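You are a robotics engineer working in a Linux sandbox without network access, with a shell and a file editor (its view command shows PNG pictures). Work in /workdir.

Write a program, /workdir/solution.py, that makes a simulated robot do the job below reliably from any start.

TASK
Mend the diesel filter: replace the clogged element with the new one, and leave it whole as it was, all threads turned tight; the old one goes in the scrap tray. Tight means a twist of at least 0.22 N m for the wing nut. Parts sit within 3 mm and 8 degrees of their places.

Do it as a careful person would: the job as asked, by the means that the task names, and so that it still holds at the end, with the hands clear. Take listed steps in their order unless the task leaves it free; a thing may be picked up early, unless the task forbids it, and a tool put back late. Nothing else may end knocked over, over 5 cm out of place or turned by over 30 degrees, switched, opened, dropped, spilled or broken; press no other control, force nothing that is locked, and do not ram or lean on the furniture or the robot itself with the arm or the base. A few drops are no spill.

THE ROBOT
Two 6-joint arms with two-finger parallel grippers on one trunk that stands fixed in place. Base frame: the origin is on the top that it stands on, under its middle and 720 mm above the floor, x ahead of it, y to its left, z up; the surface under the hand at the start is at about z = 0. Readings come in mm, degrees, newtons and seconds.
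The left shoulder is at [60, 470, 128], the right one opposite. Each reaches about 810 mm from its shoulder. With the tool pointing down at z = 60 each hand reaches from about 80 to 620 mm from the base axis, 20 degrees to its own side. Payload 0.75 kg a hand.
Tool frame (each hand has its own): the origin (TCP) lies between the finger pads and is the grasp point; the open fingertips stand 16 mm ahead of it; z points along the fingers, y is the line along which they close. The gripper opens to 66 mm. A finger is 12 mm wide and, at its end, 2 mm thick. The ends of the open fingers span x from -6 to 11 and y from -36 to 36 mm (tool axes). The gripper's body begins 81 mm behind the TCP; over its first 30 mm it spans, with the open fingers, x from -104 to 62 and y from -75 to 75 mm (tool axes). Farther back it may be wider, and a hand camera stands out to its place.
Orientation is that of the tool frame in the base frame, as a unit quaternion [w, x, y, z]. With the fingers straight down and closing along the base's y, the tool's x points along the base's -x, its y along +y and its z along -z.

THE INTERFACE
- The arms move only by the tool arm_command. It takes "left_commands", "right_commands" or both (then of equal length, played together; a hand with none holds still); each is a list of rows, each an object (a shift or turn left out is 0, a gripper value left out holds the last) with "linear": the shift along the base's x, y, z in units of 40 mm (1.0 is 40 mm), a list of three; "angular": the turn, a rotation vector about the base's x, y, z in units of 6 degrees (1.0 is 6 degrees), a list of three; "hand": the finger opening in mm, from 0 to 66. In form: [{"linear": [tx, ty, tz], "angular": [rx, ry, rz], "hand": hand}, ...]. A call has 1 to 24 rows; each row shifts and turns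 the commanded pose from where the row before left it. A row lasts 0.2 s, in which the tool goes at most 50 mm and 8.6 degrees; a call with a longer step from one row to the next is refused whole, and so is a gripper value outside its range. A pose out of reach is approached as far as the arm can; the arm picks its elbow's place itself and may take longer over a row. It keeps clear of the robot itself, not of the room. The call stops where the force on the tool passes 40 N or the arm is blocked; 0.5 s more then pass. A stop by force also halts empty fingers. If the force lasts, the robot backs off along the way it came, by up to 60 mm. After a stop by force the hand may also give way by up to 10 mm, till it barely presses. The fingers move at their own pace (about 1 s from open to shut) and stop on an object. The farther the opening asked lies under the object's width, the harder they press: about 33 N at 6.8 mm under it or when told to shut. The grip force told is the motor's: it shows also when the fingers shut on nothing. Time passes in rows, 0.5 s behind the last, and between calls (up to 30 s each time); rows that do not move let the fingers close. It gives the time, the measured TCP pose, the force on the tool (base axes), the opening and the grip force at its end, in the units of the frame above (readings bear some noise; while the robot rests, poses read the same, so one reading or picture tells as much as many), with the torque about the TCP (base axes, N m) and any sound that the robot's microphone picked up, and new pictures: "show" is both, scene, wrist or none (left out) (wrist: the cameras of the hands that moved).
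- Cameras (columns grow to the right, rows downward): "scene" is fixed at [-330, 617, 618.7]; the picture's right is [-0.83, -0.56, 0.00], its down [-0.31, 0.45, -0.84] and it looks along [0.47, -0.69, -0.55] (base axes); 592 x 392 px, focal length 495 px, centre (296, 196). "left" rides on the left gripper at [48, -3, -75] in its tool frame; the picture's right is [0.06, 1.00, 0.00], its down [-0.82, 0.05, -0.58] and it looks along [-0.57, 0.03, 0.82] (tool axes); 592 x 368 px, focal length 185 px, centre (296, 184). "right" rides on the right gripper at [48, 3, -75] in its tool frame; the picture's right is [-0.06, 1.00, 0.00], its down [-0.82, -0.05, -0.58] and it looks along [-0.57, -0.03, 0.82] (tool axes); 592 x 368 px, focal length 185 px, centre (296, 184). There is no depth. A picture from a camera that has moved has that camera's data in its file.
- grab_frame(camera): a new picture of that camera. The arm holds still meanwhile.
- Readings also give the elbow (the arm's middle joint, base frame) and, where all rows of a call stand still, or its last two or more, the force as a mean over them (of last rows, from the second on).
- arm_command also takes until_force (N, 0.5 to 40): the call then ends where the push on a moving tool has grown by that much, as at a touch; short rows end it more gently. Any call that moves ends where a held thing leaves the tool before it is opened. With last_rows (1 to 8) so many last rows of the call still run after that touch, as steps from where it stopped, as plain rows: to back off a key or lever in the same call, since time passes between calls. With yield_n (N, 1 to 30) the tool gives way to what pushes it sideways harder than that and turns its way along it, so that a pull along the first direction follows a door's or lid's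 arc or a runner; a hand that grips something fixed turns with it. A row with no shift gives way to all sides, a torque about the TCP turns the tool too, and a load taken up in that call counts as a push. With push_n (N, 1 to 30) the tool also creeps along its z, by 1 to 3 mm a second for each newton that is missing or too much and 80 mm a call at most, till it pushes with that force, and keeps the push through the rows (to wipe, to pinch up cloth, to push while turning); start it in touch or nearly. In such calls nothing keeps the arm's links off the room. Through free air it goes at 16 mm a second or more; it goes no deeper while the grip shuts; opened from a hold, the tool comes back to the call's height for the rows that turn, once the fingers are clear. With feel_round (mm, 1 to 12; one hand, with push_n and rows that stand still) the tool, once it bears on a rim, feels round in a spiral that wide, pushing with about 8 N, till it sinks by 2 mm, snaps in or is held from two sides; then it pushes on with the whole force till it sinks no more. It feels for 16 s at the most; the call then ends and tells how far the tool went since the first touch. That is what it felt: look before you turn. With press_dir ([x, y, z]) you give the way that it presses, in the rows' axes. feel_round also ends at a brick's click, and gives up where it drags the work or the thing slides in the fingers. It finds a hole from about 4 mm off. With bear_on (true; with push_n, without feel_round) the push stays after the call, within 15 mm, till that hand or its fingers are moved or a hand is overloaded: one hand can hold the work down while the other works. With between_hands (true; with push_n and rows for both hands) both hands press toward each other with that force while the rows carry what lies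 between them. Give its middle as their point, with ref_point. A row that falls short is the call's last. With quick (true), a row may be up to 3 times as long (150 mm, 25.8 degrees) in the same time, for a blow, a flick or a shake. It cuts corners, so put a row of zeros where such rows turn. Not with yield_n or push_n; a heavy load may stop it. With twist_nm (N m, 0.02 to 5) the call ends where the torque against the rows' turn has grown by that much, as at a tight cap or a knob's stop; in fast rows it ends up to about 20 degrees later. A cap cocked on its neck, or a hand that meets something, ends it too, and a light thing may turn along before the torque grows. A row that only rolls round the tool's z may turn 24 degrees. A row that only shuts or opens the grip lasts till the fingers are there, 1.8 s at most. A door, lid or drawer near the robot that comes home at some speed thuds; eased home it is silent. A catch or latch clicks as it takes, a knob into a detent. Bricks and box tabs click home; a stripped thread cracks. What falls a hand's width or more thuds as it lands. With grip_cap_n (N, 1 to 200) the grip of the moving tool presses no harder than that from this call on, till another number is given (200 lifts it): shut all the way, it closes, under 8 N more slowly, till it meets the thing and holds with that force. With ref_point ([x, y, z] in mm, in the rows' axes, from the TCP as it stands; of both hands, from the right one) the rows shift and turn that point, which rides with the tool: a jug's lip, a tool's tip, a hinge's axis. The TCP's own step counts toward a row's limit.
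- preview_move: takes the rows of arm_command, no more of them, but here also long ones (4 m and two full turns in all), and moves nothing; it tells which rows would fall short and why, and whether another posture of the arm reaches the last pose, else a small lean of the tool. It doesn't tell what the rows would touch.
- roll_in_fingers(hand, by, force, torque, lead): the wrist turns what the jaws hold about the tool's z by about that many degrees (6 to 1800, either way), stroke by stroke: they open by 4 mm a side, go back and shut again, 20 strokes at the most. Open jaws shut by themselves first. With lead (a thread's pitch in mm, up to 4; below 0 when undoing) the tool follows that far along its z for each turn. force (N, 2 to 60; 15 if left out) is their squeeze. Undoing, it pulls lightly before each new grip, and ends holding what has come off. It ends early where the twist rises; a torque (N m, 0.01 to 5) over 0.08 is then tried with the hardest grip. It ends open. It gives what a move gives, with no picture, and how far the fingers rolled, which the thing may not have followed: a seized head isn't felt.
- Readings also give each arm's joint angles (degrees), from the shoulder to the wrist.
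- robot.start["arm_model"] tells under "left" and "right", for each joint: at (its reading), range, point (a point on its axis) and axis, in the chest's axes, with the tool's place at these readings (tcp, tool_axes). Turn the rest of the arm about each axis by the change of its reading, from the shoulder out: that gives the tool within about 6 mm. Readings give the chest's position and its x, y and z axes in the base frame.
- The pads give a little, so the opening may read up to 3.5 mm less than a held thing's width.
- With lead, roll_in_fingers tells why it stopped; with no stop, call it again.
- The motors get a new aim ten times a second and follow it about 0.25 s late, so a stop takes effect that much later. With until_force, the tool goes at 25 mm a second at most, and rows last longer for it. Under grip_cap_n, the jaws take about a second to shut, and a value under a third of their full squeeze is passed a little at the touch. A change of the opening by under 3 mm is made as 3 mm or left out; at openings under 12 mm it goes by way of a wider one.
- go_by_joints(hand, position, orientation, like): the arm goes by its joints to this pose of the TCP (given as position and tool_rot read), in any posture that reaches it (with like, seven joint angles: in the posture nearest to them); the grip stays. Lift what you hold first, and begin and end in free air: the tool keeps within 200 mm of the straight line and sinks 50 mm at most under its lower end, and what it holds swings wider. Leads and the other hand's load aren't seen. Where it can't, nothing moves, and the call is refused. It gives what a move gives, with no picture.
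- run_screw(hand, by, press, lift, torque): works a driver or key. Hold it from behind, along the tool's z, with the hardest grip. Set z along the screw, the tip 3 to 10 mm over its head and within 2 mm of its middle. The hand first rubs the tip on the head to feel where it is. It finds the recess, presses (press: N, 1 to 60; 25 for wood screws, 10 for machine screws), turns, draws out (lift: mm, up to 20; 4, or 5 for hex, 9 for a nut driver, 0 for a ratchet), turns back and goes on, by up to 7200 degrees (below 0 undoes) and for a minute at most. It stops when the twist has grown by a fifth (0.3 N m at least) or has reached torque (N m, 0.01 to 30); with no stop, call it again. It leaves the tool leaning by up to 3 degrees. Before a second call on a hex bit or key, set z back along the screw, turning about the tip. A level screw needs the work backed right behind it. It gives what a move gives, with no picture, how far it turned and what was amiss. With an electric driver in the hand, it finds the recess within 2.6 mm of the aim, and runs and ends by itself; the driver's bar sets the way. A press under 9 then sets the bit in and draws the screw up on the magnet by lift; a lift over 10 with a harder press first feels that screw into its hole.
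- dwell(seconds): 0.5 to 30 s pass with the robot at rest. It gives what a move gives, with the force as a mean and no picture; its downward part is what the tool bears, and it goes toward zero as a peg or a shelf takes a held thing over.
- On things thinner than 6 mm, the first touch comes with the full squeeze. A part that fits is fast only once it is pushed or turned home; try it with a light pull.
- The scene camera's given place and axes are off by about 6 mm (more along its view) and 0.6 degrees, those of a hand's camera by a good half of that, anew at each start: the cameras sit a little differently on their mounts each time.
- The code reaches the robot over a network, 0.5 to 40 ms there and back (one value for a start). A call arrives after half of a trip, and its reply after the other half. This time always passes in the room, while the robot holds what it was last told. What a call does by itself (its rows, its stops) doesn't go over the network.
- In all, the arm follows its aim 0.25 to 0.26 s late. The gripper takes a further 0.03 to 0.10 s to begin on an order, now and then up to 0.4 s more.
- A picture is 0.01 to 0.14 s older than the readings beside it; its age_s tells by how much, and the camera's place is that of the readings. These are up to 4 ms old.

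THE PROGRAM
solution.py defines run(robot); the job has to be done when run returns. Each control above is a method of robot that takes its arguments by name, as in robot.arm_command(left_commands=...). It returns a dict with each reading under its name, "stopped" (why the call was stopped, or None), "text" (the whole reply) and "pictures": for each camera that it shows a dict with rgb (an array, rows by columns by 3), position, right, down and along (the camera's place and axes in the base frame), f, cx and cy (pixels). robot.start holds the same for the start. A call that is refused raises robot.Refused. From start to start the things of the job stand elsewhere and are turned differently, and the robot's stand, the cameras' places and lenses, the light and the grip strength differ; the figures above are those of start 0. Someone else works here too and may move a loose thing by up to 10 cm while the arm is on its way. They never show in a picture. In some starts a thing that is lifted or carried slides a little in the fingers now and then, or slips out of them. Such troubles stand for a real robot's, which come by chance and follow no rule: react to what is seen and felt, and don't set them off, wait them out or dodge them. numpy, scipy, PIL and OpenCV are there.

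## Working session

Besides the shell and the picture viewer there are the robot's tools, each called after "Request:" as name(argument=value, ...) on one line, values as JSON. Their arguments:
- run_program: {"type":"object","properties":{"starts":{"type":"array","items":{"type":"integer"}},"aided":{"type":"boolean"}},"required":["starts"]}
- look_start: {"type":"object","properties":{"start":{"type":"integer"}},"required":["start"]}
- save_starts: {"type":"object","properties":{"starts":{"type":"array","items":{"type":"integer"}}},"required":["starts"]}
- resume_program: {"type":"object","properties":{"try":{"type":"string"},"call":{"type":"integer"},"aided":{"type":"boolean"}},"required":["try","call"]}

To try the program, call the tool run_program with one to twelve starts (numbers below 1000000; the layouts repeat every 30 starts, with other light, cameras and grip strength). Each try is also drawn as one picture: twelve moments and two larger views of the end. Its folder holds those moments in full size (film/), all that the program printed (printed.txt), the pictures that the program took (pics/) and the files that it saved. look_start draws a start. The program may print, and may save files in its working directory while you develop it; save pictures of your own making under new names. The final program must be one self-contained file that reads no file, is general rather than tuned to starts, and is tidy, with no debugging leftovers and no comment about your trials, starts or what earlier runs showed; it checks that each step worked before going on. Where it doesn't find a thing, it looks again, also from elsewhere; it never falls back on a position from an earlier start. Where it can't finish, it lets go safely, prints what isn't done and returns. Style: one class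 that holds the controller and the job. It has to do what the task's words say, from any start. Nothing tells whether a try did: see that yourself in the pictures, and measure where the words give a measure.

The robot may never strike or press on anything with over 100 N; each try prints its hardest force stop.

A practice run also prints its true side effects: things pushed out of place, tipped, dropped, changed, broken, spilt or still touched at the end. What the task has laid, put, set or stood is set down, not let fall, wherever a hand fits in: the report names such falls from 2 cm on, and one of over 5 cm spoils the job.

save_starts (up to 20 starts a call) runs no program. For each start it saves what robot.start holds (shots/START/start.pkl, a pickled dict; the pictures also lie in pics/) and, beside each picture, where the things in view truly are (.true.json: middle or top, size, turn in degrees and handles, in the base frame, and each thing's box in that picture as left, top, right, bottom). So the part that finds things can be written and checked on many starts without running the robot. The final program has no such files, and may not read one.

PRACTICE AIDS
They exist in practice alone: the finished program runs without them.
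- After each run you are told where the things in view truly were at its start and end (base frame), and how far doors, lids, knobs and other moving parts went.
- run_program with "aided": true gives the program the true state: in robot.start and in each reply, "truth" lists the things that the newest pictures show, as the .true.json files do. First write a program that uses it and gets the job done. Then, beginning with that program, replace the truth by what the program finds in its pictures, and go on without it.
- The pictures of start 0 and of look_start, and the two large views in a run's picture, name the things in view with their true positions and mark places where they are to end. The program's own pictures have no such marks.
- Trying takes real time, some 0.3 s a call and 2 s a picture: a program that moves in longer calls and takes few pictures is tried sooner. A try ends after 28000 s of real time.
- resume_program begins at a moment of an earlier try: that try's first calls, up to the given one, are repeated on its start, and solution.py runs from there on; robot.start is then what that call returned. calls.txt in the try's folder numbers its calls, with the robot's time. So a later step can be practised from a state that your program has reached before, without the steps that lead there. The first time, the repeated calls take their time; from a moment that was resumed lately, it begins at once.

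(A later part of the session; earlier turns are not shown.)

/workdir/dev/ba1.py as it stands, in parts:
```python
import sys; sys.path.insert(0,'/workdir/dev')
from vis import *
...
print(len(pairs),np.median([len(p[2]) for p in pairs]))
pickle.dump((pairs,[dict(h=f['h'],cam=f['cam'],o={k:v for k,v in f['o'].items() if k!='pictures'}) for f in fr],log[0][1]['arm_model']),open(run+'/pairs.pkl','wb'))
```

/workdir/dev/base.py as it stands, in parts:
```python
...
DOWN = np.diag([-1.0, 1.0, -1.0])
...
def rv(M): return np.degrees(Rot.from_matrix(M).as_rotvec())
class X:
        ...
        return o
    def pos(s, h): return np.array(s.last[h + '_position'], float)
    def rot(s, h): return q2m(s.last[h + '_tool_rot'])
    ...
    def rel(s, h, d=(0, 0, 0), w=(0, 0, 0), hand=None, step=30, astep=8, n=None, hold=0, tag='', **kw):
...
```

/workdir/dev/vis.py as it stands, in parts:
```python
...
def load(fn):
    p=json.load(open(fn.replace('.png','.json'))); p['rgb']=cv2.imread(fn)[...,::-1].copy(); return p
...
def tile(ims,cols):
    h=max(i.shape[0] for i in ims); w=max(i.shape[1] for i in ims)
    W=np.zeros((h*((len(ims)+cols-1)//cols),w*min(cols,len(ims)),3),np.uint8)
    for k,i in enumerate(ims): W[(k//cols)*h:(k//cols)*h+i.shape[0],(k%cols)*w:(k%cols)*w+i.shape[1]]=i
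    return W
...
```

View /tmp/m.png

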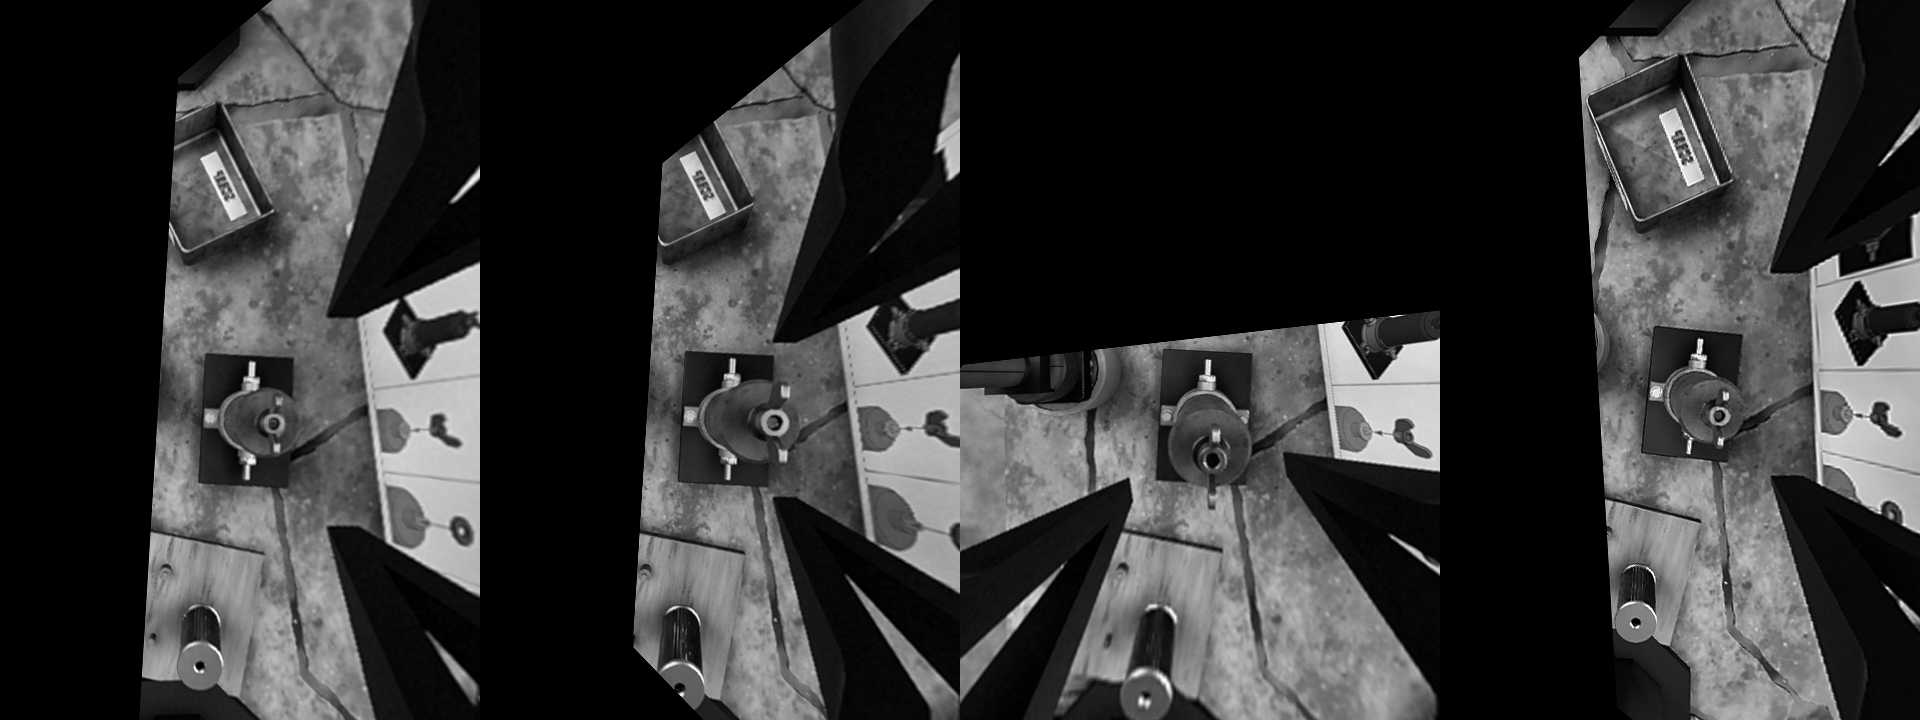

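```bash
cd /workdir; cat > dev/ba2.py <<'EOF'
import sys; sys.path.insert(0,'/workdir/dev')
from vis import *
run=sys.argv[1]
pairs,fr,am=pickle.load(open(run+'/pairs.pkl','rb'))
N=len(fr)
I=np.concatenate([np.full(len(p[2]),p[0]) for p in pairs]); J=np.concatenate([np.full(len(p[2]),p[1]) for p in pairs])
U=np.concatenate([p[2] for p in pairs]); V=np.concatenate([p[3] for p in pairs])
f=fr[0]['cam']['f']; cc=fr[0]['cam']['c']-.5
du=np.column_stack([(U-cc)/f,np.ones(len(U))]); dv=np.column_stack([(V-cc)/f,np.ones(len(U))])
R0=np.array([x['cam']['R'] for x in fr]); t0=np.array([x['cam']['t'] for x in fr])
R=R0.copy(); t=t0.copy()
def ground(R,t,d):
    r=np.einsum('nij,nj->ni',R,d); s=-t[:,2]/r[:,2]; q=r*s[:,None]; P=t+q
    M=np.zeros((len(d),2,3)); M[:,0,0]=M[:,1,1]=1; M[:,:,2]=-r[:,:2]/r[:,2:]
    sk=np.zeros((len(d),3,3)); sk[:,0,1]=q[:,2]; sk[:,0,2]=-q[:,1]; sk[:,1,0]=-q[:,2]; sk[:,1,2]=q[:,0]; sk[:,2,0]=q[:,1]; sk[:,2,1]=-q[:,0]
    return P[:,:2],np.concatenate([M,M@sk],2),s
import scipy.sparse as sp
for it in range(40):
    Pa,Ja,sa=ground(R[I],t[I],du); Pb,Jb,sb=ground(R[J],t[J],dv)
    # residual in pixels of picture J
    q=np.einsum('nji,nj->ni',R[J],np.column_stack([Pa,np.zeros(len(Pa))])-t[J])
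    D=np.zeros((len(q),2,3)); D[:,0,0]=D[:,1,1]=f/q[:,2]; D[:,:,2]=-f*q[:,:2]/q[:,2:]**2
    e=(q[:,:2]/q[:,2:]-dv[:,:2])*f
    Dw=D@R[J].transpose(0,2,1)
    JA=Dw[:,:,:2]@Ja
    w_=np.column_stack([Pa,np.zeros(len(Pa))])-t[J]
    sk=np.zeros((len(q),3,3)); sk[:,0,1]=-w_[:,2]; sk[:,0,2]=w_[:,1]; sk[:,1,0]=w_[:,2]; sk[:,1,2]=-w_[:,0]; sk[:,2,0]=-w_[:,1]; sk[:,2,1]=w_[:,0]
    JB=np.concatenate([-Dw,Dw@sk],2)
    en=np.linalg.norm(e,axis=1); k=max(0.3,8*0.8**it); w=1/(1+(en/k)**2)**2; sw=np.sqrt(w)/0.3
    rows=np.repeat(np.arange(2*len(e)),12); cols=np.repeat(np.concatenate([I[:,None]*6+np.arange(6),J[:,None]*6+np.arange(6)],1),2,0).ravel()
    Jm=sp.csr_matrix(((np.concatenate([JA,JB],2)*sw[:,None,None]).ravel(),(rows,cols)),shape=(2*len(e),6*N))
    Hh=(Jm.T@Jm).toarray(); g=Jm.T@(e*sw[:,None]).ravel()
    pr=np.tile([1/8**2]*3+[1/0.07**2]*3,N); d0=np.concatenate([t-t0,Rot.from_matrix(R@R0.transpose(0,2,1)).as_rotvec()],1).ravel()
    dx=-np.linalg.solve(Hh+np.diag(pr),g+pr*d0).reshape(N,6)
    t=t+dx[:,:3]; R=Rot.from_rotvec(dx[:,3:]).as_matrix()@R
print('median px',np.median(en),'inl',(en<0.6).mean())
for i in range(N):
    m=(I==i)|(J==i)
    print(i,fr[i]['h'],np.array(fr[i]['o'][fr[i]['h']+'_position']),'dt',t[i]-t0[i],'dr',np.degrees(Rot.from_matrix(R[i]@R0[i].T).as_rotvec()),m.sum(),np.median(en[m]).round(2) if m.any() else 0)
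pickle.dump((R,t),open(run+'/ba.pkl','wb'))
EOF
time python3 dev/ba2.py runs/004_start0
```

```text
median px 0.2289795785731558 inl 0.8794265078423975
0 left [150.3 165.6 279.3] dt [ 3.07 -4.44 -2.26] dr [-1.69  0.1   1.7 ] 3170 0.28
1 left [152.8  59.5 280. ] dt [ 5.02 -3.03 -0.79] dr [-1.76  0.54  1.66] 320 0.31
2 left [151.8  58.1 224.8] dt [ 3.26 -3.39 -0.77] dr [-1.69  0.26  1.76] 400 0.27
3 left [152.4  62.  189.3] dt [ 3.03 -3.9  -0.43] dr [-1.71  0.21  1.78] 3336 0.25
4 left [152.4  62.  189.4] dt [ 3.19 -3.9  -0.4 ] dr [-1.71  0.24  1.78] 560 0.27
5 left [152.4  62.3 189.7] dt [ 3.05 -3.94 -0.49] dr [-1.7   0.21  1.78] 480 0.24
6 left [153.9  62.6 193.2] dt [ 2.68 -3.96 -0.19] dr [-1.69  0.25  1.76] 3280 0.24
7 left [173.5  61.8 192.2] dt [ 2.78 -3.88 -0.74] dr [-1.69  0.14  1.76] 560 0.26
8 left [153.5  58.2 188.5] dt [ 2.52 -4.1  -0.33] dr [-1.67  0.18  1.78] 560 0.28
9 left [132.7  60.2 187.4] dt [ 3.02 -3.64 -0.23] dr [-1.7   0.28  1.76] 3174 0.25
10 left [152.9  63.4 190.7] dt [ 2.95 -3.92 -0.36] dr [-1.68  0.22  1.77] 640 0.26
11 left [152.5  77.7 189.9] dt [ 2.64 -4.28 -0.53] dr [-1.68  0.15  1.78] 560 0.29
12 left [154.9  65.4 194.6] dt [ 3.07 -3.87 -0.55] dr [-1.7   0.27  1.78] 3110 0.24
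13 left [154.3  40.9 190.3] dt [ 2.94 -3.52 -0.16] dr [-1.7   0.28  1.78] 640 0.25
14 left [151.4  57.9 183.3] dt [ 2.82 -3.6  -0.35] dr [-1.7   0.19  1.78] 640 0.25
15 left [153.   61.5 188.4] dt [ 4.74 -1.89  0.36] dr [-1.68  0.18  1.75] 3010 0.22
16 left [152.9  61.9 192.2] dt [4.81 1.11 0.68] dr [-1.6   0.16  1.76] 720 0.22
17 left [151.5  61.7 193.3] dt [ 4.92 -1.67  0.35] dr [-1.64  0.18  1.79] 640 0.23
18 left [152.8  60.9 193.3] dt [ 2.78 -3.7  -0.2 ] dr [-1.65  0.21  1.8 ] 2955 0.26
19 left [153.5  60.7 192.1] dt [-0.26 -4.5  -1.24] dr [-1.63  0.27  1.79] 720 0.25
20 left [153.6  61.  188.8] dt [-2.7  -3.25 -2.04] dr [-1.6   0.28  1.8 ] 720 0.23
21 left [152.5  61.5 187.7] dt [-0.22 -4.39 -1.23] dr [-1.67  0.29  1.76] 2867 0.23
22 left [152.7  61.6 188.2] dt [ 2.8  -3.88 -0.35] dr [-1.71  0.26  1.76] 800 0.27
23 left [153.   60.5 191.6] dt [ 2.77 -3.67 -1.27] dr [-1.18  0.05  2.07] 720 0.26
24 left [154.   58.2 185. ] dt [ 2.78 -3.94 -0.43] dr [-1.68  0.19  1.8 ] 2791 0.24
25 left [152.3  60.8 189.9] dt [ 2.78 -3.8   0.1 ] dr [-1.99  0.43  1.52] 800 0.27
26 left [151.6  63.9 195.3] dt [ 2.93 -3.97 -0.16] dr [-1.72  0.25  1.76] 800 0.26
27 left [154.3  61.7 189.4] dt [ 2.58 -3.44 -1.43] dr [-1.68 -0.04  1.69] 2709 0.23
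28 left [153.   57.7 184. ] dt [ 2.79 -3.94 -0.33] dr [-1.7   0.18  1.77] 880 0.26
29 left [152.9  61.7 191. ] dt [ 2.93 -3.96  0.67] dr [-1.68  0.48  1.83] 800 0.25
30 left [153.7  63.3 195.5] dt [ 2.77 -3.66 -0.48] dr [-1.71  0.25  1.78] 2619 0.25
31 left [150.9 164.9 199.7] dt [ 2.91 -5.21 -1.16] dr [-1.68  0.1   1.78] 880 0.26
32 left [153.2 175.1 126.3] dt [ 2.69 -5.54 -0.27] dr [-1.7   0.08  1.86] 880 0.3
33 left [154.9 170.7  50.2] dt [ 2.45 -6.09  0.56] dr [-1.65  0.05  1.93] 1759 0.27
34 left [152.1 174.  128.6] dt [ 2.73 -5.58 -0.67] dr [-1.66  0.03  1.88] 960 0.27
35 left [113.1 256.9 147.3] dt [ 2.95 -6.59 -0.66] dr [-1.68  0.26  1.83] 870 0.25
36 left [110.7 292.3 217.4] dt [ 3.48 -6.51 -2.24] dr [-1.69  0.14  1.72] 2333 0.24
37 left [213.3 294.4 222.4] dt [ 3.16 -6.45 -3.08] dr [-1.51 -0.5   1.75] 958 0.25
38 left [215.5 308.1 297.5] dt [ 3.05 -6.1  -4.06] dr [-1.46 -0.61  1.7 ] 960 0.22
39 right [152.2 -41.5 279.5] dt [-2.08  4.16  0.8 ] dr [ 2.76  0.6  -1.03] 2365 0.2
40 right [154.2  15.6 279.7] dt [-1.83  3.54  1.77] dr [ 2.83  0.68 -1.  ] 1040 0.2
41 right [153.8  21.5 267.6] dt [-2.03  4.08  1.99] dr [ 2.77  0.67 -0.98] 946 0.19
42 right [153.6  58.3 193.5] dt [-2.87  3.45  2.67] dr [ 2.78  0.73 -1.02] 2308 0.2
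43 right [153.2  60.3 185.6] dt [-3.23  3.33  2.56] dr [ 2.79  0.66 -1.03] 1009 0.22
44 right [152.1  60.9 190.1] dt [-3.    3.16  2.59] dr [ 2.79  0.71 -1.04] 1040 0.22
45 right [152.3  61.9 190.2] dt [-2.95  3.04  2.56] dr [ 2.78  0.7  -1.03] 2226 0.19
46 right [173.9  61.7 186.4] dt [-3.1   2.77  3.38] dr [ 2.81  0.56 -1.04] 1120 0.24
47 right [149.8  63.8 180.7] dt [-2.97  3.41  2.59] dr [ 2.78  0.67 -1.04] 1005 0.21
48 right [135.1  62.  192.1] dt [-2.54  3.24  2.82] dr [ 2.78  0.79 -1.03] 2137 0.22
49 right [153.7  59.3 192.6] dt [-2.91  3.4   2.62] dr [ 2.77  0.68 -1.02] 1095 0.22
50 right [154.   67.2 199.2] dt [-2.51  4.1   2.82] dr [ 2.74  0.74 -1.02] 1120 0.21
51 right [152.5  61.9 177. ] dt [-3.31  3.19  2.52] dr [ 2.76  0.63 -1.07] 2051 0.2
52 right [151.1  42.7 191.7] dt [-2.66  3.62  2.54] dr [ 2.76  0.73 -1.08] 1200 0.22
53 right [154.6  57.6 200.5] dt [-3.    3.16  2.31] dr [ 2.78  0.7  -1.02] 1120 0.2
54 right [153.   62.4 190.6] dt [-2.15  3.52  1.03] dr [ 2.5   0.67 -1.03] 2000 0.2
55 right [152.7  61.6 190.3] dt [-1.57  4.1  -0.28] dr [ 2.32  0.51 -1.05] 1173 0.19
56 right [154.7  61.4 179.6] dt [-2.32  3.62  1.13] dr [ 2.49  0.64 -1.03] 1200 0.2
57 right [152.7  60.8 192.9] dt [-2.81  3.07  2.44] dr [ 2.78  0.69 -1.  ] 1907 0.2
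58 right [151.8  61.7 189.1] dt [-3.75  3.57  3.75] dr [ 2.99  0.55 -1.01] 1280 0.19
59 right [151.8  61.  194.6] dt [-4.54  4.11  4.28] dr [ 3.09  0.24 -0.98] 1152 0.18
60 right [153.4  60.9 186.3] dt [-3.87  3.33  4.03] dr [ 2.98  0.52 -1.08] 1828 0.21
61 right [152.5  61.2 185.6] dt [-2.82  3.28  2.36] dr [ 2.76  0.66 -1.09] 1255 0.22
62 right [155.5  59.4 193.7] dt [-2.41  3.14  2.3 ] dr [ 2.43  0.59 -1.49] 1280 0.22
63 right [150.7  63.  184.8] dt [-3.22  2.95  2.29] dr [ 2.75  0.63 -1.08] 1744 0.21
64 right [153.3  62.  191.1] dt [-3.32  3.44  2.59] dr [ 2.93  0.77 -0.66] 1360 0.22
65 right [153.9  58.  202.3] dt [-2.86  3.11  2.31] dr [ 2.78  0.73 -0.99] 1277 0.2
66 right [152.5  62.2 177.8] dt [-2.82  3.61  3.43] dr [ 2.77  0.8  -1.07] 1656 0.22
67 right [154.4  59.5 201.4] dt [-2.7   3.3   2.34] dr [ 2.75  0.75 -1.02] 1345 0.2
68 right [154.   58.3 193.4] dt [-2.76  3.41  2.29] dr [ 2.77  0.66 -1.04] 1360 0.21
69 right [153.4  61.7 182. ] dt [-2.94  3.42  2.63] dr [ 2.78  0.62 -1.05] 1572 0.22
70 right [152.3 -49.1 207.8] dt [-2.35  5.22  2.12] dr [ 2.75  0.61 -1.08] 1440 0.23
71 right [152.2 -52.4 130.9] dt [-3.11  6.44  2.76] dr [ 2.76  0.63 -1.11] 1280 0.26
72 right [152.4 -49.8  50.5] dt [-3.71  7.06  3.43] dr [ 2.76  0.53 -1.15] 1316 0.27
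73 right [152.  -50.2 124.7] dt [-3.02  6.34  2.77] dr [ 2.76  0.53 -1.16] 1360 0.25
74 right [ 114.  -136.3  148.8] dt [-2.88  7.1   2.82] dr [ 2.78  0.71 -1.13] 1437 0.23
75 right [ 111.3 -169.6  216.4] dt [-2.09  6.78  1.97] dr [ 2.77  0.7  -1.09] 1273 0.2
76 right [ 212.9 -169.8  224.7] dt [-1.96  6.51  0.53] dr [ 2.56 -0.11 -1.09] 1300 0.21
77 right [ 215.6 -183.7  296.3] dt [-1.7   5.94 -0.67] dr [ 2.53 -0.15 -1.05] 1160 0.19
real	0m4.215s
user	0m4.165s
sys	0m0.204s
```

```bash
cd /workdir; (python3 dev/ba1.py runs/004_start6; python3 dev/ba2.py runs/004_start6 | head -1; python3 dev/ba1.py runs/004_start10; python3 dev/ba2.py runs/004_start10 | head -1) | grep -v '^\[' ; cat > dev/kin.py <<'EOF'
import numpy as np
from scipy.spatial.transform import Rotation as Rot
def axes(m,q,chest):
    R=np.eye(3); t=np.zeros(3); out=[]
    for j in range(7):
        a=np.array(m['axis'][j],float); p=np.array(m['point'][j],float)
        if not a.any(): continue
        a/=np.linalg.norm(a)
        out.append((R@p+t+chest,R@a))
        Q=Rot.from_rotvec(a*np.radians(q[j]-m['at'][j])).as_matrix()
        t=t+R@(p-Q@p); R=R@Q
    return out,R@np.array(m['tcp'])+t+chest,R
EOF
cat > dev/ba3.py <<'EOF'
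import sys; sys.path.insert(0,'/workdir/dev')
from vis import *
from kin import axes
np.set_printoptions(precision=2)
def build(run,mode):
    pairs,fr,am=pickle.load(open(run+'/pairs.pkl','rb')); R,t=pickle.load(open(run+'/ba.pkl','rb'))
    A=[];b=[]
    for i,f in enumerate(fr):
        h=f['h']; k=0 if h=='left' else 1; c=f['cam']
        ax,tcp,_=axes(am[h],f['o'][h+'_joint angles'],np.array([0,0,128.]))
        Jm=np.array([np.r_[np.cross(a,c['t']-p),a] for p,a in ax]).T*np.pi/180
        cam=np.zeros((6,6)); cam[:3,:3]=c['R']; cam[3:,3:]=c['R']*np.pi/180
        G=np.zeros((6,4)); G[0,0]=G[1,1]=1; G[:3,2]=np.cross([0,0,1],c['t'])*np.pi/180; G[5,2]=np.pi/180; G[:3,3]=c['t']/100
        # gravity torque of point masses
        pts=[(ax[1][0]+ax[2][0])/2,(ax[2][0]+ax[4][0])/2,ax[5][0]]
        def tq(j,P): return np.cross(P-ax[j][0],[0,0,-1])@ax[j][1]/100
        fl=np.column_stack([Jm[:,1]*tq(1,ax[2][0]),Jm[:,1]*tq(1,ax[5][0]),Jm[:,2]*tq(2,ax[5][0]),Jm[:,3]*tq(3,ax[5][0]),Jm[:,4]*tq(4,ax[5][0])])
        row=np.zeros((6,24+4+5)); row[:,12*k:12*k+6]=Jm; row[:,12*k+6:12*k+12]=cam; row[:,24:28]=G
        if mode: row[:,28:]=fl
        A.append(row); b.append(np.r_[t[i]-c['t'],Rot.from_matrix(R[i]@c['R'].T).as_rotvec()])
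    return np.array(A),np.array(b)
for run in sys.argv[1:]:
  for mode in (0,1):
    A,b=build(run,mode); w=np.array([1/.3]*3+[180/np.pi/.05]*3)
    pr=np.r_[np.tile([3]*6+[3]*3+[.4]*3,2),[10,10,3,3],[1]*5]
    Aw=(A*w[:,None]).reshape(-1,A.shape[2]); x=np.linalg.solve(Aw.T@Aw+np.diag(1/pr**2),Aw.T@(b*w).ravel())
    e=b-A@x; e[:,3:]*=180/np.pi
    print(run,mode,'rms',np.sqrt((e**2).mean(0)),'max',abs(e).max(0)); print('  L',x[:12],'\n  R',x[12:24],'\n  G',x[24:28],'flex',x[28:])
EOF
python3 dev/ba3.py runs/004_start0 runs/004_start6 runs/004_start10
```

```text
702 80.0
median px 0.285084403158076 inl 0.8154377922774071
705 80.0
median px 0.22908558844988433 inl 0.8913379320255802
runs/004_start0 0 rms [0.45 0.28 0.26 0.05 0.06 0.07] max [2.13 1.1  0.85 0.23 0.31 0.32]
  L [-0.3  -0.48  0.26  0.54 -1.29  1.66 -2.11  1.38  0.55  0.05 -0.07 -0.08] 
  R [ 0.21 -0.24 -0.29  0.6  -2.02  1.01 -2.19  0.69 -1.56  0.56  0.01  0.19] 
  G [ 1.02  1.69 -0.24 -1.14] flex [0. 0. 0. 0. 0.]
runs/004_start0 1 rms [0.44 0.28 0.27 0.05 0.06 0.07] max [2.12 1.12 0.82 0.23 0.31 0.32]
  L [-0.32 -0.39  0.1   0.54 -1.3   1.64 -2.1   1.39  0.58  0.05 -0.07 -0.09] 
  R [ 0.2  -0.12 -0.48  0.61 -2.02  0.99 -2.21  0.72 -1.57  0.56  0.01  0.19] 
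  G [ 0.83  1.64 -0.24 -1.11] flex [ 0.01 -0.02  0.06  0.17 -0.11]
runs/004_start6 0 rms [0.3  0.19 0.22 0.04 0.04 0.03] max [1.16 0.72 0.59 0.11 0.16 0.12]
  L [-0.21  0.16 -0.09  2.11  0.85 -3.23 -2.82  0.89  7.42  0.03 -0.08  0.07] 
  R [-0.06  0.44  0.05 -1.77  3.45  0.05 -2.19  1.32 -3.62 -0.06 -0.05  0.04] 
  G [-2.73  2.2   1.15  0.65] flex [0. 0. 0. 0. 0.]
runs/004_start6 1 rms [0.29 0.19 0.22 0.03 0.04 0.03] max [1.17 0.74 0.56 0.11 0.17 0.12]
  L [-0.19 -0.17  0.26  2.11  0.85 -3.21 -2.87  0.87  7.39  0.03 -0.07  0.07] 
  R [-0.04  0.12  0.39 -1.78  3.46  0.08 -2.15  1.33 -3.68 -0.05 -0.06  0.04] 
  G [-2.45  2.17  1.14  0.59] flex [-0.07  0.09 -0.11 -0.2   0.07]
runs/004_start10 0 rms [0.35 0.25 0.26 0.07 0.04 0.06] max [1.48 0.81 1.06 0.33 0.22 0.3 ]
  L [ 0.97  0.07  0.   -1.99  0.03 -4.99 -3.7  -1.87  2.31  0.11 -0.23  0.04] 
  R [-0.12 -0.42  0.03  0.13  0.81  0.01  1.42  2.57 -1.1   0.33  0.11  0.15] 
  G [ 0.92 -4.99  1.83 -0.18] flex [0. 0. 0. 0. 0.]
runs/004_start10 1 rms [0.34 0.25 0.25 0.06 0.04 0.06] max [1.38 0.9  1.02 0.31 0.21 0.3 ]
  L [ 0.91  0.27  0.07 -1.99  0.02 -5.06 -3.64 -1.72  2.15  0.1  -0.23  0.03] 
  R [-0.19 -0.26  0.09  0.14  0.82 -0.06  1.37  2.58 -1.07  0.32  0.11  0.15] 
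  G [ 0.19 -4.99  1.84 -0.12] flex [-0.03 -0.01 -0.04  0.07  0.01]
```

```bash
cd /workdir; cat > dev/e3.py <<'EOF'
class Kin:
    def __init__(s, m, chest):
        s.idx = [j for j in range(7) if np.any(m['axis'][j])]
        s.a = np.array([m['axis'][j] for j in s.idx], float); s.a /= np.linalg.norm(s.a, axis=1)[:, None]
        s.p = np.array([m['point'][j] for j in s.idx], float) + chest
        s.q0 = np.array([m['at'][j] for j in s.idx]); s.tcp = np.array(m['tcp']) + chest
        u, _, v = np.linalg.svd(np.array(m['tool_axes']).T); s.R0 = u @ v
    def fk(s, q):
        R = np.eye(3); t = np.zeros(3); P = []; A = []
        for a, p, d in zip(s.a, s.p, q - s.q0):
            P.append(R @ p + t); A.append(R @ a)
            Q = Rot.from_rotvec(a * np.radians(d)).as_matrix(); t = t + R @ (p - Q @ p); R = R @ Q
        x = R @ s.tcp + t; P = np.array(P); A = np.array(A)
        return x, R @ s.R0, np.vstack([np.cross(A, x - P).T * np.pi / 180, A.T])
    def ik(s, x, R, q):
        q = np.array(q, float)
        for _ in range(30):
            a, B, J = s.fk(q); d = np.linalg.solve(J, np.r_[x - a, rv(R @ B.T)])
            q += d / max(1, abs(d).max() / 15)
            if abs(d).max() < 1e-4: break
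        return q
def run(robot):
    x = X(robot); rec = []
    c = np.array(x.truth['filter head']['centre'])
    x.rel('right', (0, -150, 30))
    h = 'left'
    K = Kin(robot.start['arm_model'][h], np.array(robot.start['chest position']))
    cp = x.pos(h); cR = x.rot(h); qc = K.q0.copy()
    def goq(q, n=1, hold=0, tag=''):
        nonlocal cp, cR, qc
        p, R, _ = K.fk(q)
        d = p - cp; w = rv(R @ cR.T)
        n = max(n, int(np.ceil(np.linalg.norm(d) / 30)), int(np.ceil(np.linalg.norm(w) / 8)))
        o = x.rel(h, d, w, n=n, hold=hold); cp, cR, qc = p, R, q
        rec.append((tag, q, {k: v for k, v in o.items() if k not in ('pictures', 'truth')}))
    for P in ([c[0], c[1], 200], [c[0]-40, c[1]+230, 130]):
        q = K.ik(np.array(P), DOWN, qc); goq(q, tag='go')
        for s in (1, -1, 1):
            for k in range(14):
                q = q + s * 0.15 * (1 if s > 0 else 1.2); goq(q, tag='ramp%d' % s)
        for st in (2, -2, 1, -1, 4, -4):
            q = q + st; goq(q, tag='step'); goq(q, tag='wait')
            q = q + st; goq(q, n=6, tag='slow')
    pickle.dump((rec, robot.start['arm_model']), open('rec.pkl', 'wb'))
EOF
cat dev/base.py dev/e3.py > solution.py
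```

```text
(no output)
```

Request:
run_program(starts=[10,6], aided=true)

```text
start 10: the program ran to its end; ended at 105 s after 123 calls; force stops 0; side effects: none; picture: runs/005_start10/film.png
truly, at the start (base frame, mm): filter head middle [231.0, -34.0, 72.0], turned -106.0 degrees; new element middle [76.0, 189.0, 39.0], turned 159.0 degrees; filter cover middle [231.0, -34.0, 87.0], turned -106.0 degrees; copper washer middle [231.0, -34.0, 135.0], turned -106.0 degrees; wing nut middle [231.0, -34.0, 147.0], turned -106.0 degrees; scrap top [53.0, -192.0, 4.0], turned -81.0 degrees; leaflet middle [471.0, -47.0, 133.0], turned -94.0 degrees; filter board middle [112.0, 179.0, 11.0], turned -91.0 degrees; scrap tray middle [53.0, -192.0, 18.0], turned -81.0 degrees
truly, at the end (base frame, mm): filter head middle [231.0, -34.0, 72.0], turned -106.0 degrees; new element middle [72.0, 187.0, 39.0], turned 162.0 degrees; filter cover middle [231.0, -34.0, 87.0], turned -106.0 degrees; copper washer middle [231.0, -34.0, 135.0], turned -106.0 degrees; wing nut middle [231.0, -34.0, 147.0], turned -106.0 degrees; scrap top [53.0, -192.0, 4.0], turned -81.0 degrees; filter board middle [112.0, 179.0, 11.0], turned -91.0 degrees; leaflet middle [471.0, -47.0, 133.0], turned -94.0 degrees; thick short bolt middle [502.0, 419.0, 11.0], turned 67.0 degrees; scrap tray middle [53.0, -192.0, 18.0], turned -81.0 degrees; thin short bolt middle [528.0, 455.0, 9.0], turned 105.0 degrees

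start 6: the program ran to its end; ended at 106 s after 123 calls; force stops 0; side effects: none; picture: runs/005_start6/film.png
truly, at the start (base frame, mm): filter head middle [152.0, -21.0, 72.0], turned 115.0 degrees; new element middle [142.0, -188.0, 39.0], turned 42.0 degrees; filter cover middle [152.0, -21.0, 87.0], turned 115.0 degrees; wing nut middle [152.0, -21.0, 147.0], turned 115.0 degrees; scrap top [163.0, 220.0, 4.0], turned 127.0 degrees; scrap tray middle [163.0, 220.0, 18.0], turned 127.0 degrees; filter board middle [152.0, -241.0, 11.0], turned 71.0 degrees
truly, at the end (base frame, mm): filter head middle [152.0, -21.0, 72.0], turned 115.0 degrees; new element middle [142.0, -188.0, 39.0], turned 42.0 degrees; filter cover middle [152.0, -21.0, 87.0], turned 115.0 degrees; wing nut middle [152.0, -21.0, 147.0], turned 115.0 degrees; scrap top [163.0, 220.0, 4.0], turned 127.0 degrees; scrap tray middle [163.0, 220.0, 18.0], turned 127.0 degrees; filter board middle [152.0, -241.0, 11.0], turned 71.0 degrees; leaflet middle [-187.0, -80.0, 133.0], turned 96.0 degrees
```

```bash
cd /workdir; cat > /tmp/t.py <<'EOF'
import sys; sys.path.insert(0,'/workdir/dev')
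exec(open('/workdir/dev/base.py').read()); exec(open('/workdir/dev/e3.py').read())
rec,am=pickle.load(open(sys.argv[1]+'/rec.pkl','rb'))
K=Kin(am['left'],np.array([0,0,128.]))
for tag,q,o in rec[int(sys.argv[2]):int(sys.argv[3])]:
    qr=np.array(o['left_joint angles'])[K.idx]
    p,R,J=K.fk(qr)
    tau=J.T@np.r_[np.array(o['left_force'])*1e-3*180/np.pi,o['left_ft_torque']]
    print('%-7s'%tag,'q',qr,'cmd-q',q-qr,'tau',tau)
EOF
python3 /tmp/t.py runs/005_start10 0 61; python3 /tmp/t.py runs/005_start6 104 122
```

```text
go      q [ 71.4  40.2  34.1   0.  106.1  71. ] cmd-q [-0.14  2.15 -3.9   0.05  1.38  0.22] tau [ 0.11  1.37  2.4   0.06  2.09 -0.01]
ramp1   q [ 71.4  40.4  33.7   0.  105.8  71.2] cmd-q [ 0.01  2.1  -3.35  0.2   1.83  0.17] tau [-0.21 -1.15 -0.79 -0.04 -0.13 -0.02]
ramp1   q [ 71.7  41.3  32.9   0.  106.8  71.4] cmd-q [-0.14  1.35 -2.4   0.35  0.98  0.12] tau [0.53 1.21 2.37 0.16 2.14 0.  ]
ramp1   q [ 71.8  41.3  33.5   0.  106.3  71.5] cmd-q [-0.09  1.5  -2.85  0.5   1.63  0.17] tau [ 0.04 -1.53 -1.79  0.02 -1.16 -0.05]
ramp1   q [ 71.9  41.3  33.7   0.  106.5  71.6] cmd-q [-0.04  1.65 -2.9   0.65  1.58  0.22] tau [-0.3   0.62  1.57 -0.15  1.51 -0.01]
ramp1   q [ 72.1  41.6  33.4   0.4 106.8  71.9] cmd-q [-0.09  1.5  -2.45  0.4   1.43  0.07] tau [ 0.06 -0.37  0.11 -0.01  0.41  0.  ]
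ramp1   q [ 72.1  42.2  32.9   0.7 107.4  71.9] cmd-q [ 0.06  1.05 -1.8   0.25  0.98  0.22] tau [ 0.05  1.25  2.43 -0.05  2.19  0.  ]
ramp1   q [ 72.3  42.6  32.5   0.8 107.8  72.1] cmd-q [ 0.01  0.8  -1.25  0.3   0.73  0.17] tau [ 0.14  0.91  1.83 -0.01  1.67  0.  ]
ramp1   q [ 72.4  42.7  32.6   0.8 107.9  72.2] cmd-q [ 0.06  0.85 -1.2   0.45  0.78  0.22] tau [ 0.31 -1.11 -1.24  0.06 -0.76  0.03]
ramp1   q [ 72.5  42.7  33.2   0.9 107.8  72.4] cmd-q [ 0.11  1.   -1.65  0.5   1.03  0.17] tau [ 0.19 -0.1  -0.01  0.03  0.03  0.  ]
ramp1   q [ 72.7  42.7  33.3   0.9 108.   72.7] cmd-q [ 0.06  1.15 -1.6   0.65  0.98  0.02] tau [ 0.54  1.16  2.05  0.12  1.73 -0.01]
ramp1   q [ 72.8  43.3  32.9   1.3 108.7  72.9] cmd-q [ 0.11  0.7  -1.05  0.4   0.43 -0.03] tau [ 0.43  0.41  0.87  0.09  0.81 -0.03]
ramp1   q [ 72.9  43.3  33.4   1.3 108.4  73. ] cmd-q [ 0.16  0.85 -1.4   0.55  0.88  0.02] tau [-0.42 -0.23 -0.43 -0.2  -0.41 -0.01]
ramp1   q [ 73.2  43.3  33.6   1.4 108.4  73.3] cmd-q [ 0.01  1.   -1.45  0.6   1.03 -0.13] tau [-0.18 -0.83 -1.16 -0.12 -0.87  0.05]
ramp1   q [ 73.4  43.3  34.    1.7 108.7  73.4] cmd-q [-0.04  1.15 -1.7   0.45  0.88 -0.08] tau [ 0.29 -0.86 -1.38  0.06 -1.09  0.01]
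ramp-1  q [ 73.3  43.3  33.8   1.8 108.7  73.4] cmd-q [-0.12  0.97 -1.68  0.17  0.7  -0.26] tau [0.56 1.75 2.55 0.11 1.94 0.02]
ramp-1  q [ 73.2  43.3  33.8   1.8 108.4  73.3] cmd-q [-0.2   0.79 -1.86 -0.01  0.82 -0.34] tau [0.23 0.87 1.47 0.07 1.2  0.03]
ramp-1  q [ 73.1  43.3  34.4   1.6 107.6  73. ] cmd-q [-0.28  0.61 -2.64  0.01  1.44 -0.22] tau [-0.44  0.37 -0.49 -0.11 -0.86 -0.03]
ramp-1  q [ 73.   43.3  33.3   1.5 108.2  72.8] cmd-q [-0.36  0.43 -1.72 -0.07  0.66 -0.2 ] tau [-0.14  1.35  1.93 -0.    1.45  0.  ]
ramp-1  q [ 72.7  43.3  33.1   1.3 108.   72.5] cmd-q [-0.24  0.25 -1.7  -0.05  0.68 -0.08] tau [-0.2   0.76  0.23 -0.03 -0.23 -0.  ]
ramp-1  q [ 72.5  43.3  32.5   1.1 108.1  72.4] cmd-q [-0.22  0.07 -1.28 -0.03  0.4  -0.16] tau [-0.47  0.94  0.94 -0.15  0.55 -0.01]
ramp-1  q [ 72.3  43.3  32.5   0.6 107.7  72.2] cmd-q [-0.2  -0.11 -1.46  0.29  0.62 -0.14] tau [ 0.08  0.92  0.42  0.1  -0.09  0.02]
ramp-1  q [ 72.   43.2  31.1   0.6 108.2  71.9] cmd-q [-0.08 -0.19 -0.24  0.11 -0.06 -0.02] tau [-0.   -0.16 -0.02 -0.01  0.12  0.02]
ramp-1  q [ 72.   43.2  31.5   0.4 107.5  71.8] cmd-q [-0.26 -0.37 -0.82  0.13  0.46 -0.1 ] tau [ 0.24 -0.58 -2.06  0.15 -2.22  0.01]
ramp-1  q [ 71.8  42.9  32.3   0.3 106.6  71.6] cmd-q [-0.24 -0.25 -1.8   0.05  1.18 -0.08] tau [ 0.08 -0.89 -2.6   0.07 -2.69  0.01]
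ramp-1  q [ 71.5  42.8  31.9   0.  107.   71.4] cmd-q [-0.12 -0.33 -1.58  0.17  0.6  -0.06] tau [ 0.33  0.11 -0.78  0.2  -1.04 -0.01]
ramp-1  q [ 71.3  42.6  32.1  -0.1 106.6  71.2] cmd-q [-0.1  -0.31 -1.96  0.09  0.82 -0.04] tau [ 0.37  0.75 -0.19  0.2  -0.82  0.04]
ramp-1  q [ 71.2  42.2  32.2  -0.2 106.1  71. ] cmd-q [-0.18 -0.09 -2.24  0.01  1.14 -0.02] tau [ 0.16 -0.95 -2.68  0.11 -2.78 -0.  ]
ramp-1  q [ 71.1  42.   31.8  -0.6 106.1  70.8] cmd-q [-0.26 -0.07 -2.02  0.23  0.96  0.  ] tau [0.28 1.86 1.5  0.14 0.6  0.  ]
ramp1   q [ 71.1  42.   31.8  -0.6 106.2  70.8] cmd-q [-0.11  0.08 -1.87  0.38  1.01  0.15] tau [ 0.03  0.49 -0.02 -0.04 -0.43  0.01]
ramp1   q [ 71.1  42.   31.9  -0.4 106.7  70.9] cmd-q [ 0.04  0.23 -1.82  0.33  0.66  0.2 ] tau [-0.36  1.16  1.42 -0.15  0.97 -0.01]
ramp1   q [ 71.2  42.   32.2  -0.4 106.4  71. ] cmd-q [ 0.09  0.38 -1.97  0.48  1.11  0.25] tau [ 0.14 -0.85 -2.27  0.01 -2.29  0.02]
ramp1   q [ 71.3  42.   32.2  -0.2 106.7  71.1] cmd-q [ 0.14  0.53 -1.82  0.43  0.96  0.3 ] tau [-0.05  0.86  1.03 -0.09  0.69  0.  ]
ramp1   q [ 71.5  42.   32.2   0.  106.9  71.3] cmd-q [ 0.09  0.68 -1.67  0.38  0.91  0.25] tau [-0.04  1.62  2.14 -0.06  1.58  0.  ]
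ramp1   q [ 71.7  42.   32.    0.1 107.5  71.5] cmd-q [ 0.04  0.83 -1.32  0.43  0.46  0.2 ] tau [0.31 1.45 2.28 0.06 1.89 0.01]
ramp1   q [ 72.   42.1  32.5   0.1 107.3  71.7] cmd-q [-0.11  0.88 -1.67  0.58  0.81  0.15] tau [ 0.01 -1.38 -1.81 -0.03 -1.28  0.01]
ramp1   q [ 72.   42.2  33.9   0.5 106.8  71.8] cmd-q [ 0.04  0.93 -2.92  0.33  1.46  0.2 ] tau [ 0.48 -1.2  -2.1   0.14 -1.76  0.02]
ramp1   q [ 72.1  42.2  34.    0.7 106.8  71.9] cmd-q [ 0.09  1.08 -2.87  0.28  1.61  0.25] tau [-0.09 -1.22 -2.01 -0.13 -1.67  0.01]
ramp1   q [ 72.4  42.1  34.    0.7 107.1  72.2] cmd-q [-0.06  1.33 -2.72  0.43  1.46  0.1 ] tau [ 0.2  -0.36 -0.81  0.07 -0.76 -0.02]
ramp1   q [ 72.4  42.1  33.8   0.9 107.6  72.3] cmd-q [ 0.09  1.48 -2.37  0.38  1.11  0.15] tau [ 0.08  1.86  2.81 -0.02  2.19  0.01]
ramp1   q [ 72.6  42.4  33.8   0.9 107.7  72.5] cmd-q [ 0.04  1.33 -2.22  0.53  1.16  0.1 ] tau [-0.32  0.91  1.8  -0.17  1.61  0.01]
ramp1   q [ 72.6  43.   33.1   1.2 108.5  72.7] cmd-q [ 0.19  0.88 -1.37  0.38  0.51  0.05] tau [0.27 1.41 2.25 0.03 1.84 0.03]
ramp1   q [ 72.9  43.   33.6   1.3 108.3  72.9] cmd-q [ 0.04  1.03 -1.72  0.43  0.86  0.  ] tau [ 0.09  0.6   1.7  -0.01  1.68  0.03]
step    q [ 75.   44.5  35.3   3.4 110.2  74.7] cmd-q [-0.06  1.53 -1.42  0.33  0.96  0.2 ] tau [ 0.1  -1.46 -1.08 -0.   -0.36 -0.01]
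wait    q [ 75.   44.5  35.7   3.4 110.2  74.8] cmd-q [-0.06  1.53 -1.82  0.33  0.96  0.1 ] tau [ 0.18 -1.11 -0.85  0.08 -0.27  0.  ]
slow    q [ 77.1  46.7  37.8   5.1 112.2  76.9] cmd-q [-0.16  1.33 -1.92  0.63  0.96  0.  ] tau [-0.28  0.82  1.93 -0.22  1.66  0.03]
step    q [ 75.1  46.7  35.4   3.6 110.8  75. ] cmd-q [-0.16 -0.67 -1.52  0.13  0.36 -0.1 ] tau [-0.29  0.91  0.5  -0.05  0.05 -0.02]
wait    q [ 75.1  46.7  35.3   3.6 110.8  74.9] cmd-q [-0.16 -0.67 -1.42  0.13  0.36  0.  ] tau [ 0.17  0.87  0.58  0.11  0.19 -0.03]
slow    q [ 73.2  44.1  34.1   1.6 108.4  73.1] cmd-q [-0.26 -0.07 -2.22  0.13  0.76 -0.2 ] tau [-0.1   1.17  0.52 -0.01 -0.17 -0.03]
step    q [ 74.1  44.1  34.1   2.2 109.2  74.1] cmd-q [-0.16  0.93 -1.22  0.53  0.96 -0.2 ] tau [-0.27 -0.58 -0.71 -0.17 -0.53  0.01]
wait    q [ 74.1  44.1  34.3   2.2 109.2  74.1] cmd-q [-0.16  0.93 -1.42  0.53  0.96 -0.2 ] tau [-0.38 -1.03 -1.44 -0.18 -1.08  0.02]
slow    q [ 75.1  44.6  36.2   3.2 110.   75. ] cmd-q [-0.16  1.43 -2.32  0.53  1.16 -0.1 ] tau [-0.21  0.33  0.88 -0.16  0.77  0.01]
step    q [ 74.   44.6  35.1   2.7 109.4  74.3] cmd-q [-0.06  0.43 -2.22  0.03  0.76 -0.4 ] tau [-0.01  0.3  -0.21  0.03 -0.39 -0.03]
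wait    q [ 74.   44.5  35.1   2.6 109.2  74.2] cmd-q [-0.06  0.53 -2.22  0.13  0.96 -0.3 ] tau [-0.28 -0.39 -1.1  -0.01 -1.02  0.  ]
slow    q [ 73.1  44.5  33.2   1.8 108.7  73.2] cmd-q [-0.16 -0.47 -1.32 -0.07  0.46 -0.3 ] tau [ 0.02 -0.53 -2.04  0.06 -2.16  0.01]
step    q [ 77.   46.2  38.4   5.1 111.3  76.7] cmd-q [-0.06  1.83 -2.52  0.63  1.86  0.2 ] tau [ 0.08 -0.05  0.13 -0.06  0.11  0.05]
wait    q [ 77.   46.3  38.4   5.1 111.5  76.7] cmd-q [-0.06  1.73 -2.52  0.63  1.66  0.2 ] tau [-0.27 -0.81 -0.05 -0.15  0.42  0.02]
slow    q [ 80.5  50.1  40.7   8.6 115.9  80.5] cmd-q [ 0.44  1.93 -0.82  1.13  1.26  0.4 ] tau [-0.63 -6.46 -5.43 -1.07 -1.74 -0.18]
step    q [ 77.1  48.5  38.1   5.7 112.4  77.1] cmd-q [-0.16 -0.47 -2.22  0.03  0.76 -0.2 ] tau [-0.13  1.5   0.2  -0.02 -0.71 -0.04]
wait    q [ 77.1  48.3  38.1   5.6 112.2  77.1] cmd-q [-0.16 -0.27 -2.22  0.13  0.96 -0.2 ] tau [-0.11  0.21 -1.16  0.05 -1.41 -0.01]
slow    q [ 73.1  45.1  31.8   1.7 109.8  73.1] cmd-q [-0.16 -1.07  0.08  0.03 -0.64 -0.2 ] tau [ 0.    0.78  0.37  0.   -0.06 -0.01]
step    q [ 80.  -13.7 126.7   2.4  72.9  80.4] cmd-q [2.44 3.27 1.3  1.33 0.58 1.99] tau [ 0.15 -0.61 -0.71  0.02 -0.21 -0.07]
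wait    q [ 80.1 -13.7 126.8   2.4  72.9  80.4] cmd-q [2.34 3.27 1.2  1.33 0.58 1.99] tau [-0.17 -0.62 -0.68 -0.16 -0.15 -0.  ]
slow    q [ 82.9 -11.9 128.4   4.1  75.9  83.5] cmd-q [ 1.54  3.47  1.6   1.63 -0.42  0.89] tau [-0.19 -0.53 -0.78 -0.15 -0.25 -0.01]
step    q [ 80.9 -12.4 127.6   2.8  73.7  81.5] cmd-q [ 1.54  1.97  0.4   0.93 -0.22  0.89] tau [-0.04  0.5   0.57  0.01  0.11  0.03]
wait    q [ 80.8 -12.5 127.5   2.8  73.6  81.4] cmd-q [ 1.64  2.07  0.5   0.93 -0.12  0.99] tau [0.12 0.79 0.87 0.17 0.11 0.04]
slow    q [ 78.6 -14.1 125.5   1.2  71.1  78.6] cmd-q [1.84 1.67 0.5  0.53 0.38 1.79] tau [0.06 0.71 0.7  0.1  0.07 0.02]
step    q [ 79.2 -14.1 125.9   1.8  71.8  79.4] cmd-q [2.24 2.67 1.1  0.93 0.68 1.99] tau [ 0.05 -0.39 -1.24 -0.07 -0.71 -0.06]
wait    q [ 79.3 -14.1 125.9   1.8  71.9  79.4] cmd-q [2.14 2.67 1.1  0.93 0.58 1.99] tau [-0.23 -0.24 -1.05 -0.13 -0.67 -0.03]
slow    q [ 80.5 -13.4 126.6   2.4  73.4  80.8] cmd-q [1.94 2.97 1.4  1.33 0.08 1.59] tau [-0.14 -0.42 -0.34 -0.13 -0.13 -0.03]
step    q [ 79.3 -13.4 126.1   2.   72.7  79.8] cmd-q [ 2.14  1.97  0.9   0.73 -0.22  1.59] tau [-0.03  0.64  1.05 -0.02  0.38  0.  ]
wait    q [ 79.3 -13.4 126.1   2.   72.6  79.7] cmd-q [ 2.14  1.97  0.9   0.73 -0.12  1.69] tau [0.1  0.65 0.87 0.16 0.24 0.08]
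slow    q [ 78.9 -14.1 125.4   1.1  71.3  79.2] cmd-q [1.54 1.67 0.6  0.63 0.18 1.19] tau [0.24 0.85 0.92 0.2  0.18 0.02]
step    q [ 82.6 -12.1 128.8   4.   75.6  82.9] cmd-q [ 1.84  3.67  1.2   1.73 -0.12  1.49] tau [ 0.01 -0.48 -1.04  0.01 -0.39  0.  ]
wait    q [ 82.6 -12.1 128.9   4.   75.6  82.9] cmd-q [ 1.84  3.67  1.1   1.73 -0.12  1.49] tau [-0.14 -0.39 -0.58 -0.19 -0.24 -0.03]
slow    q [ 86.7  -8.7 132.7   7.6  80.2  87.7] cmd-q [ 1.74  4.27  1.3   2.13 -0.72  0.69] tau [-0.25 -0.56 -0.98 -0.18 -0.27  0.01]
step    q [ 83.  -10.9 129.2   4.3  76.5  83.9] cmd-q [ 1.44  2.47  0.8   1.43 -1.02  0.49] tau [-0.1   0.76  0.78 -0.05 -0.    0.03]
wait    q [ 83.  -10.9 129.1   4.2  76.4  83.9] cmd-q [ 1.44  2.47  0.9   1.53 -0.92  0.49] tau [0.05 0.61 0.71 0.09 0.16 0.03]
slow    q [ 78.7 -14.3 125.2   1.1  71.7  78.7] cmd-q [ 1.74  1.87  0.8   0.63 -0.22  1.69] tau [0.08 0.82 1.03 0.1  0.3  0.  ]
```

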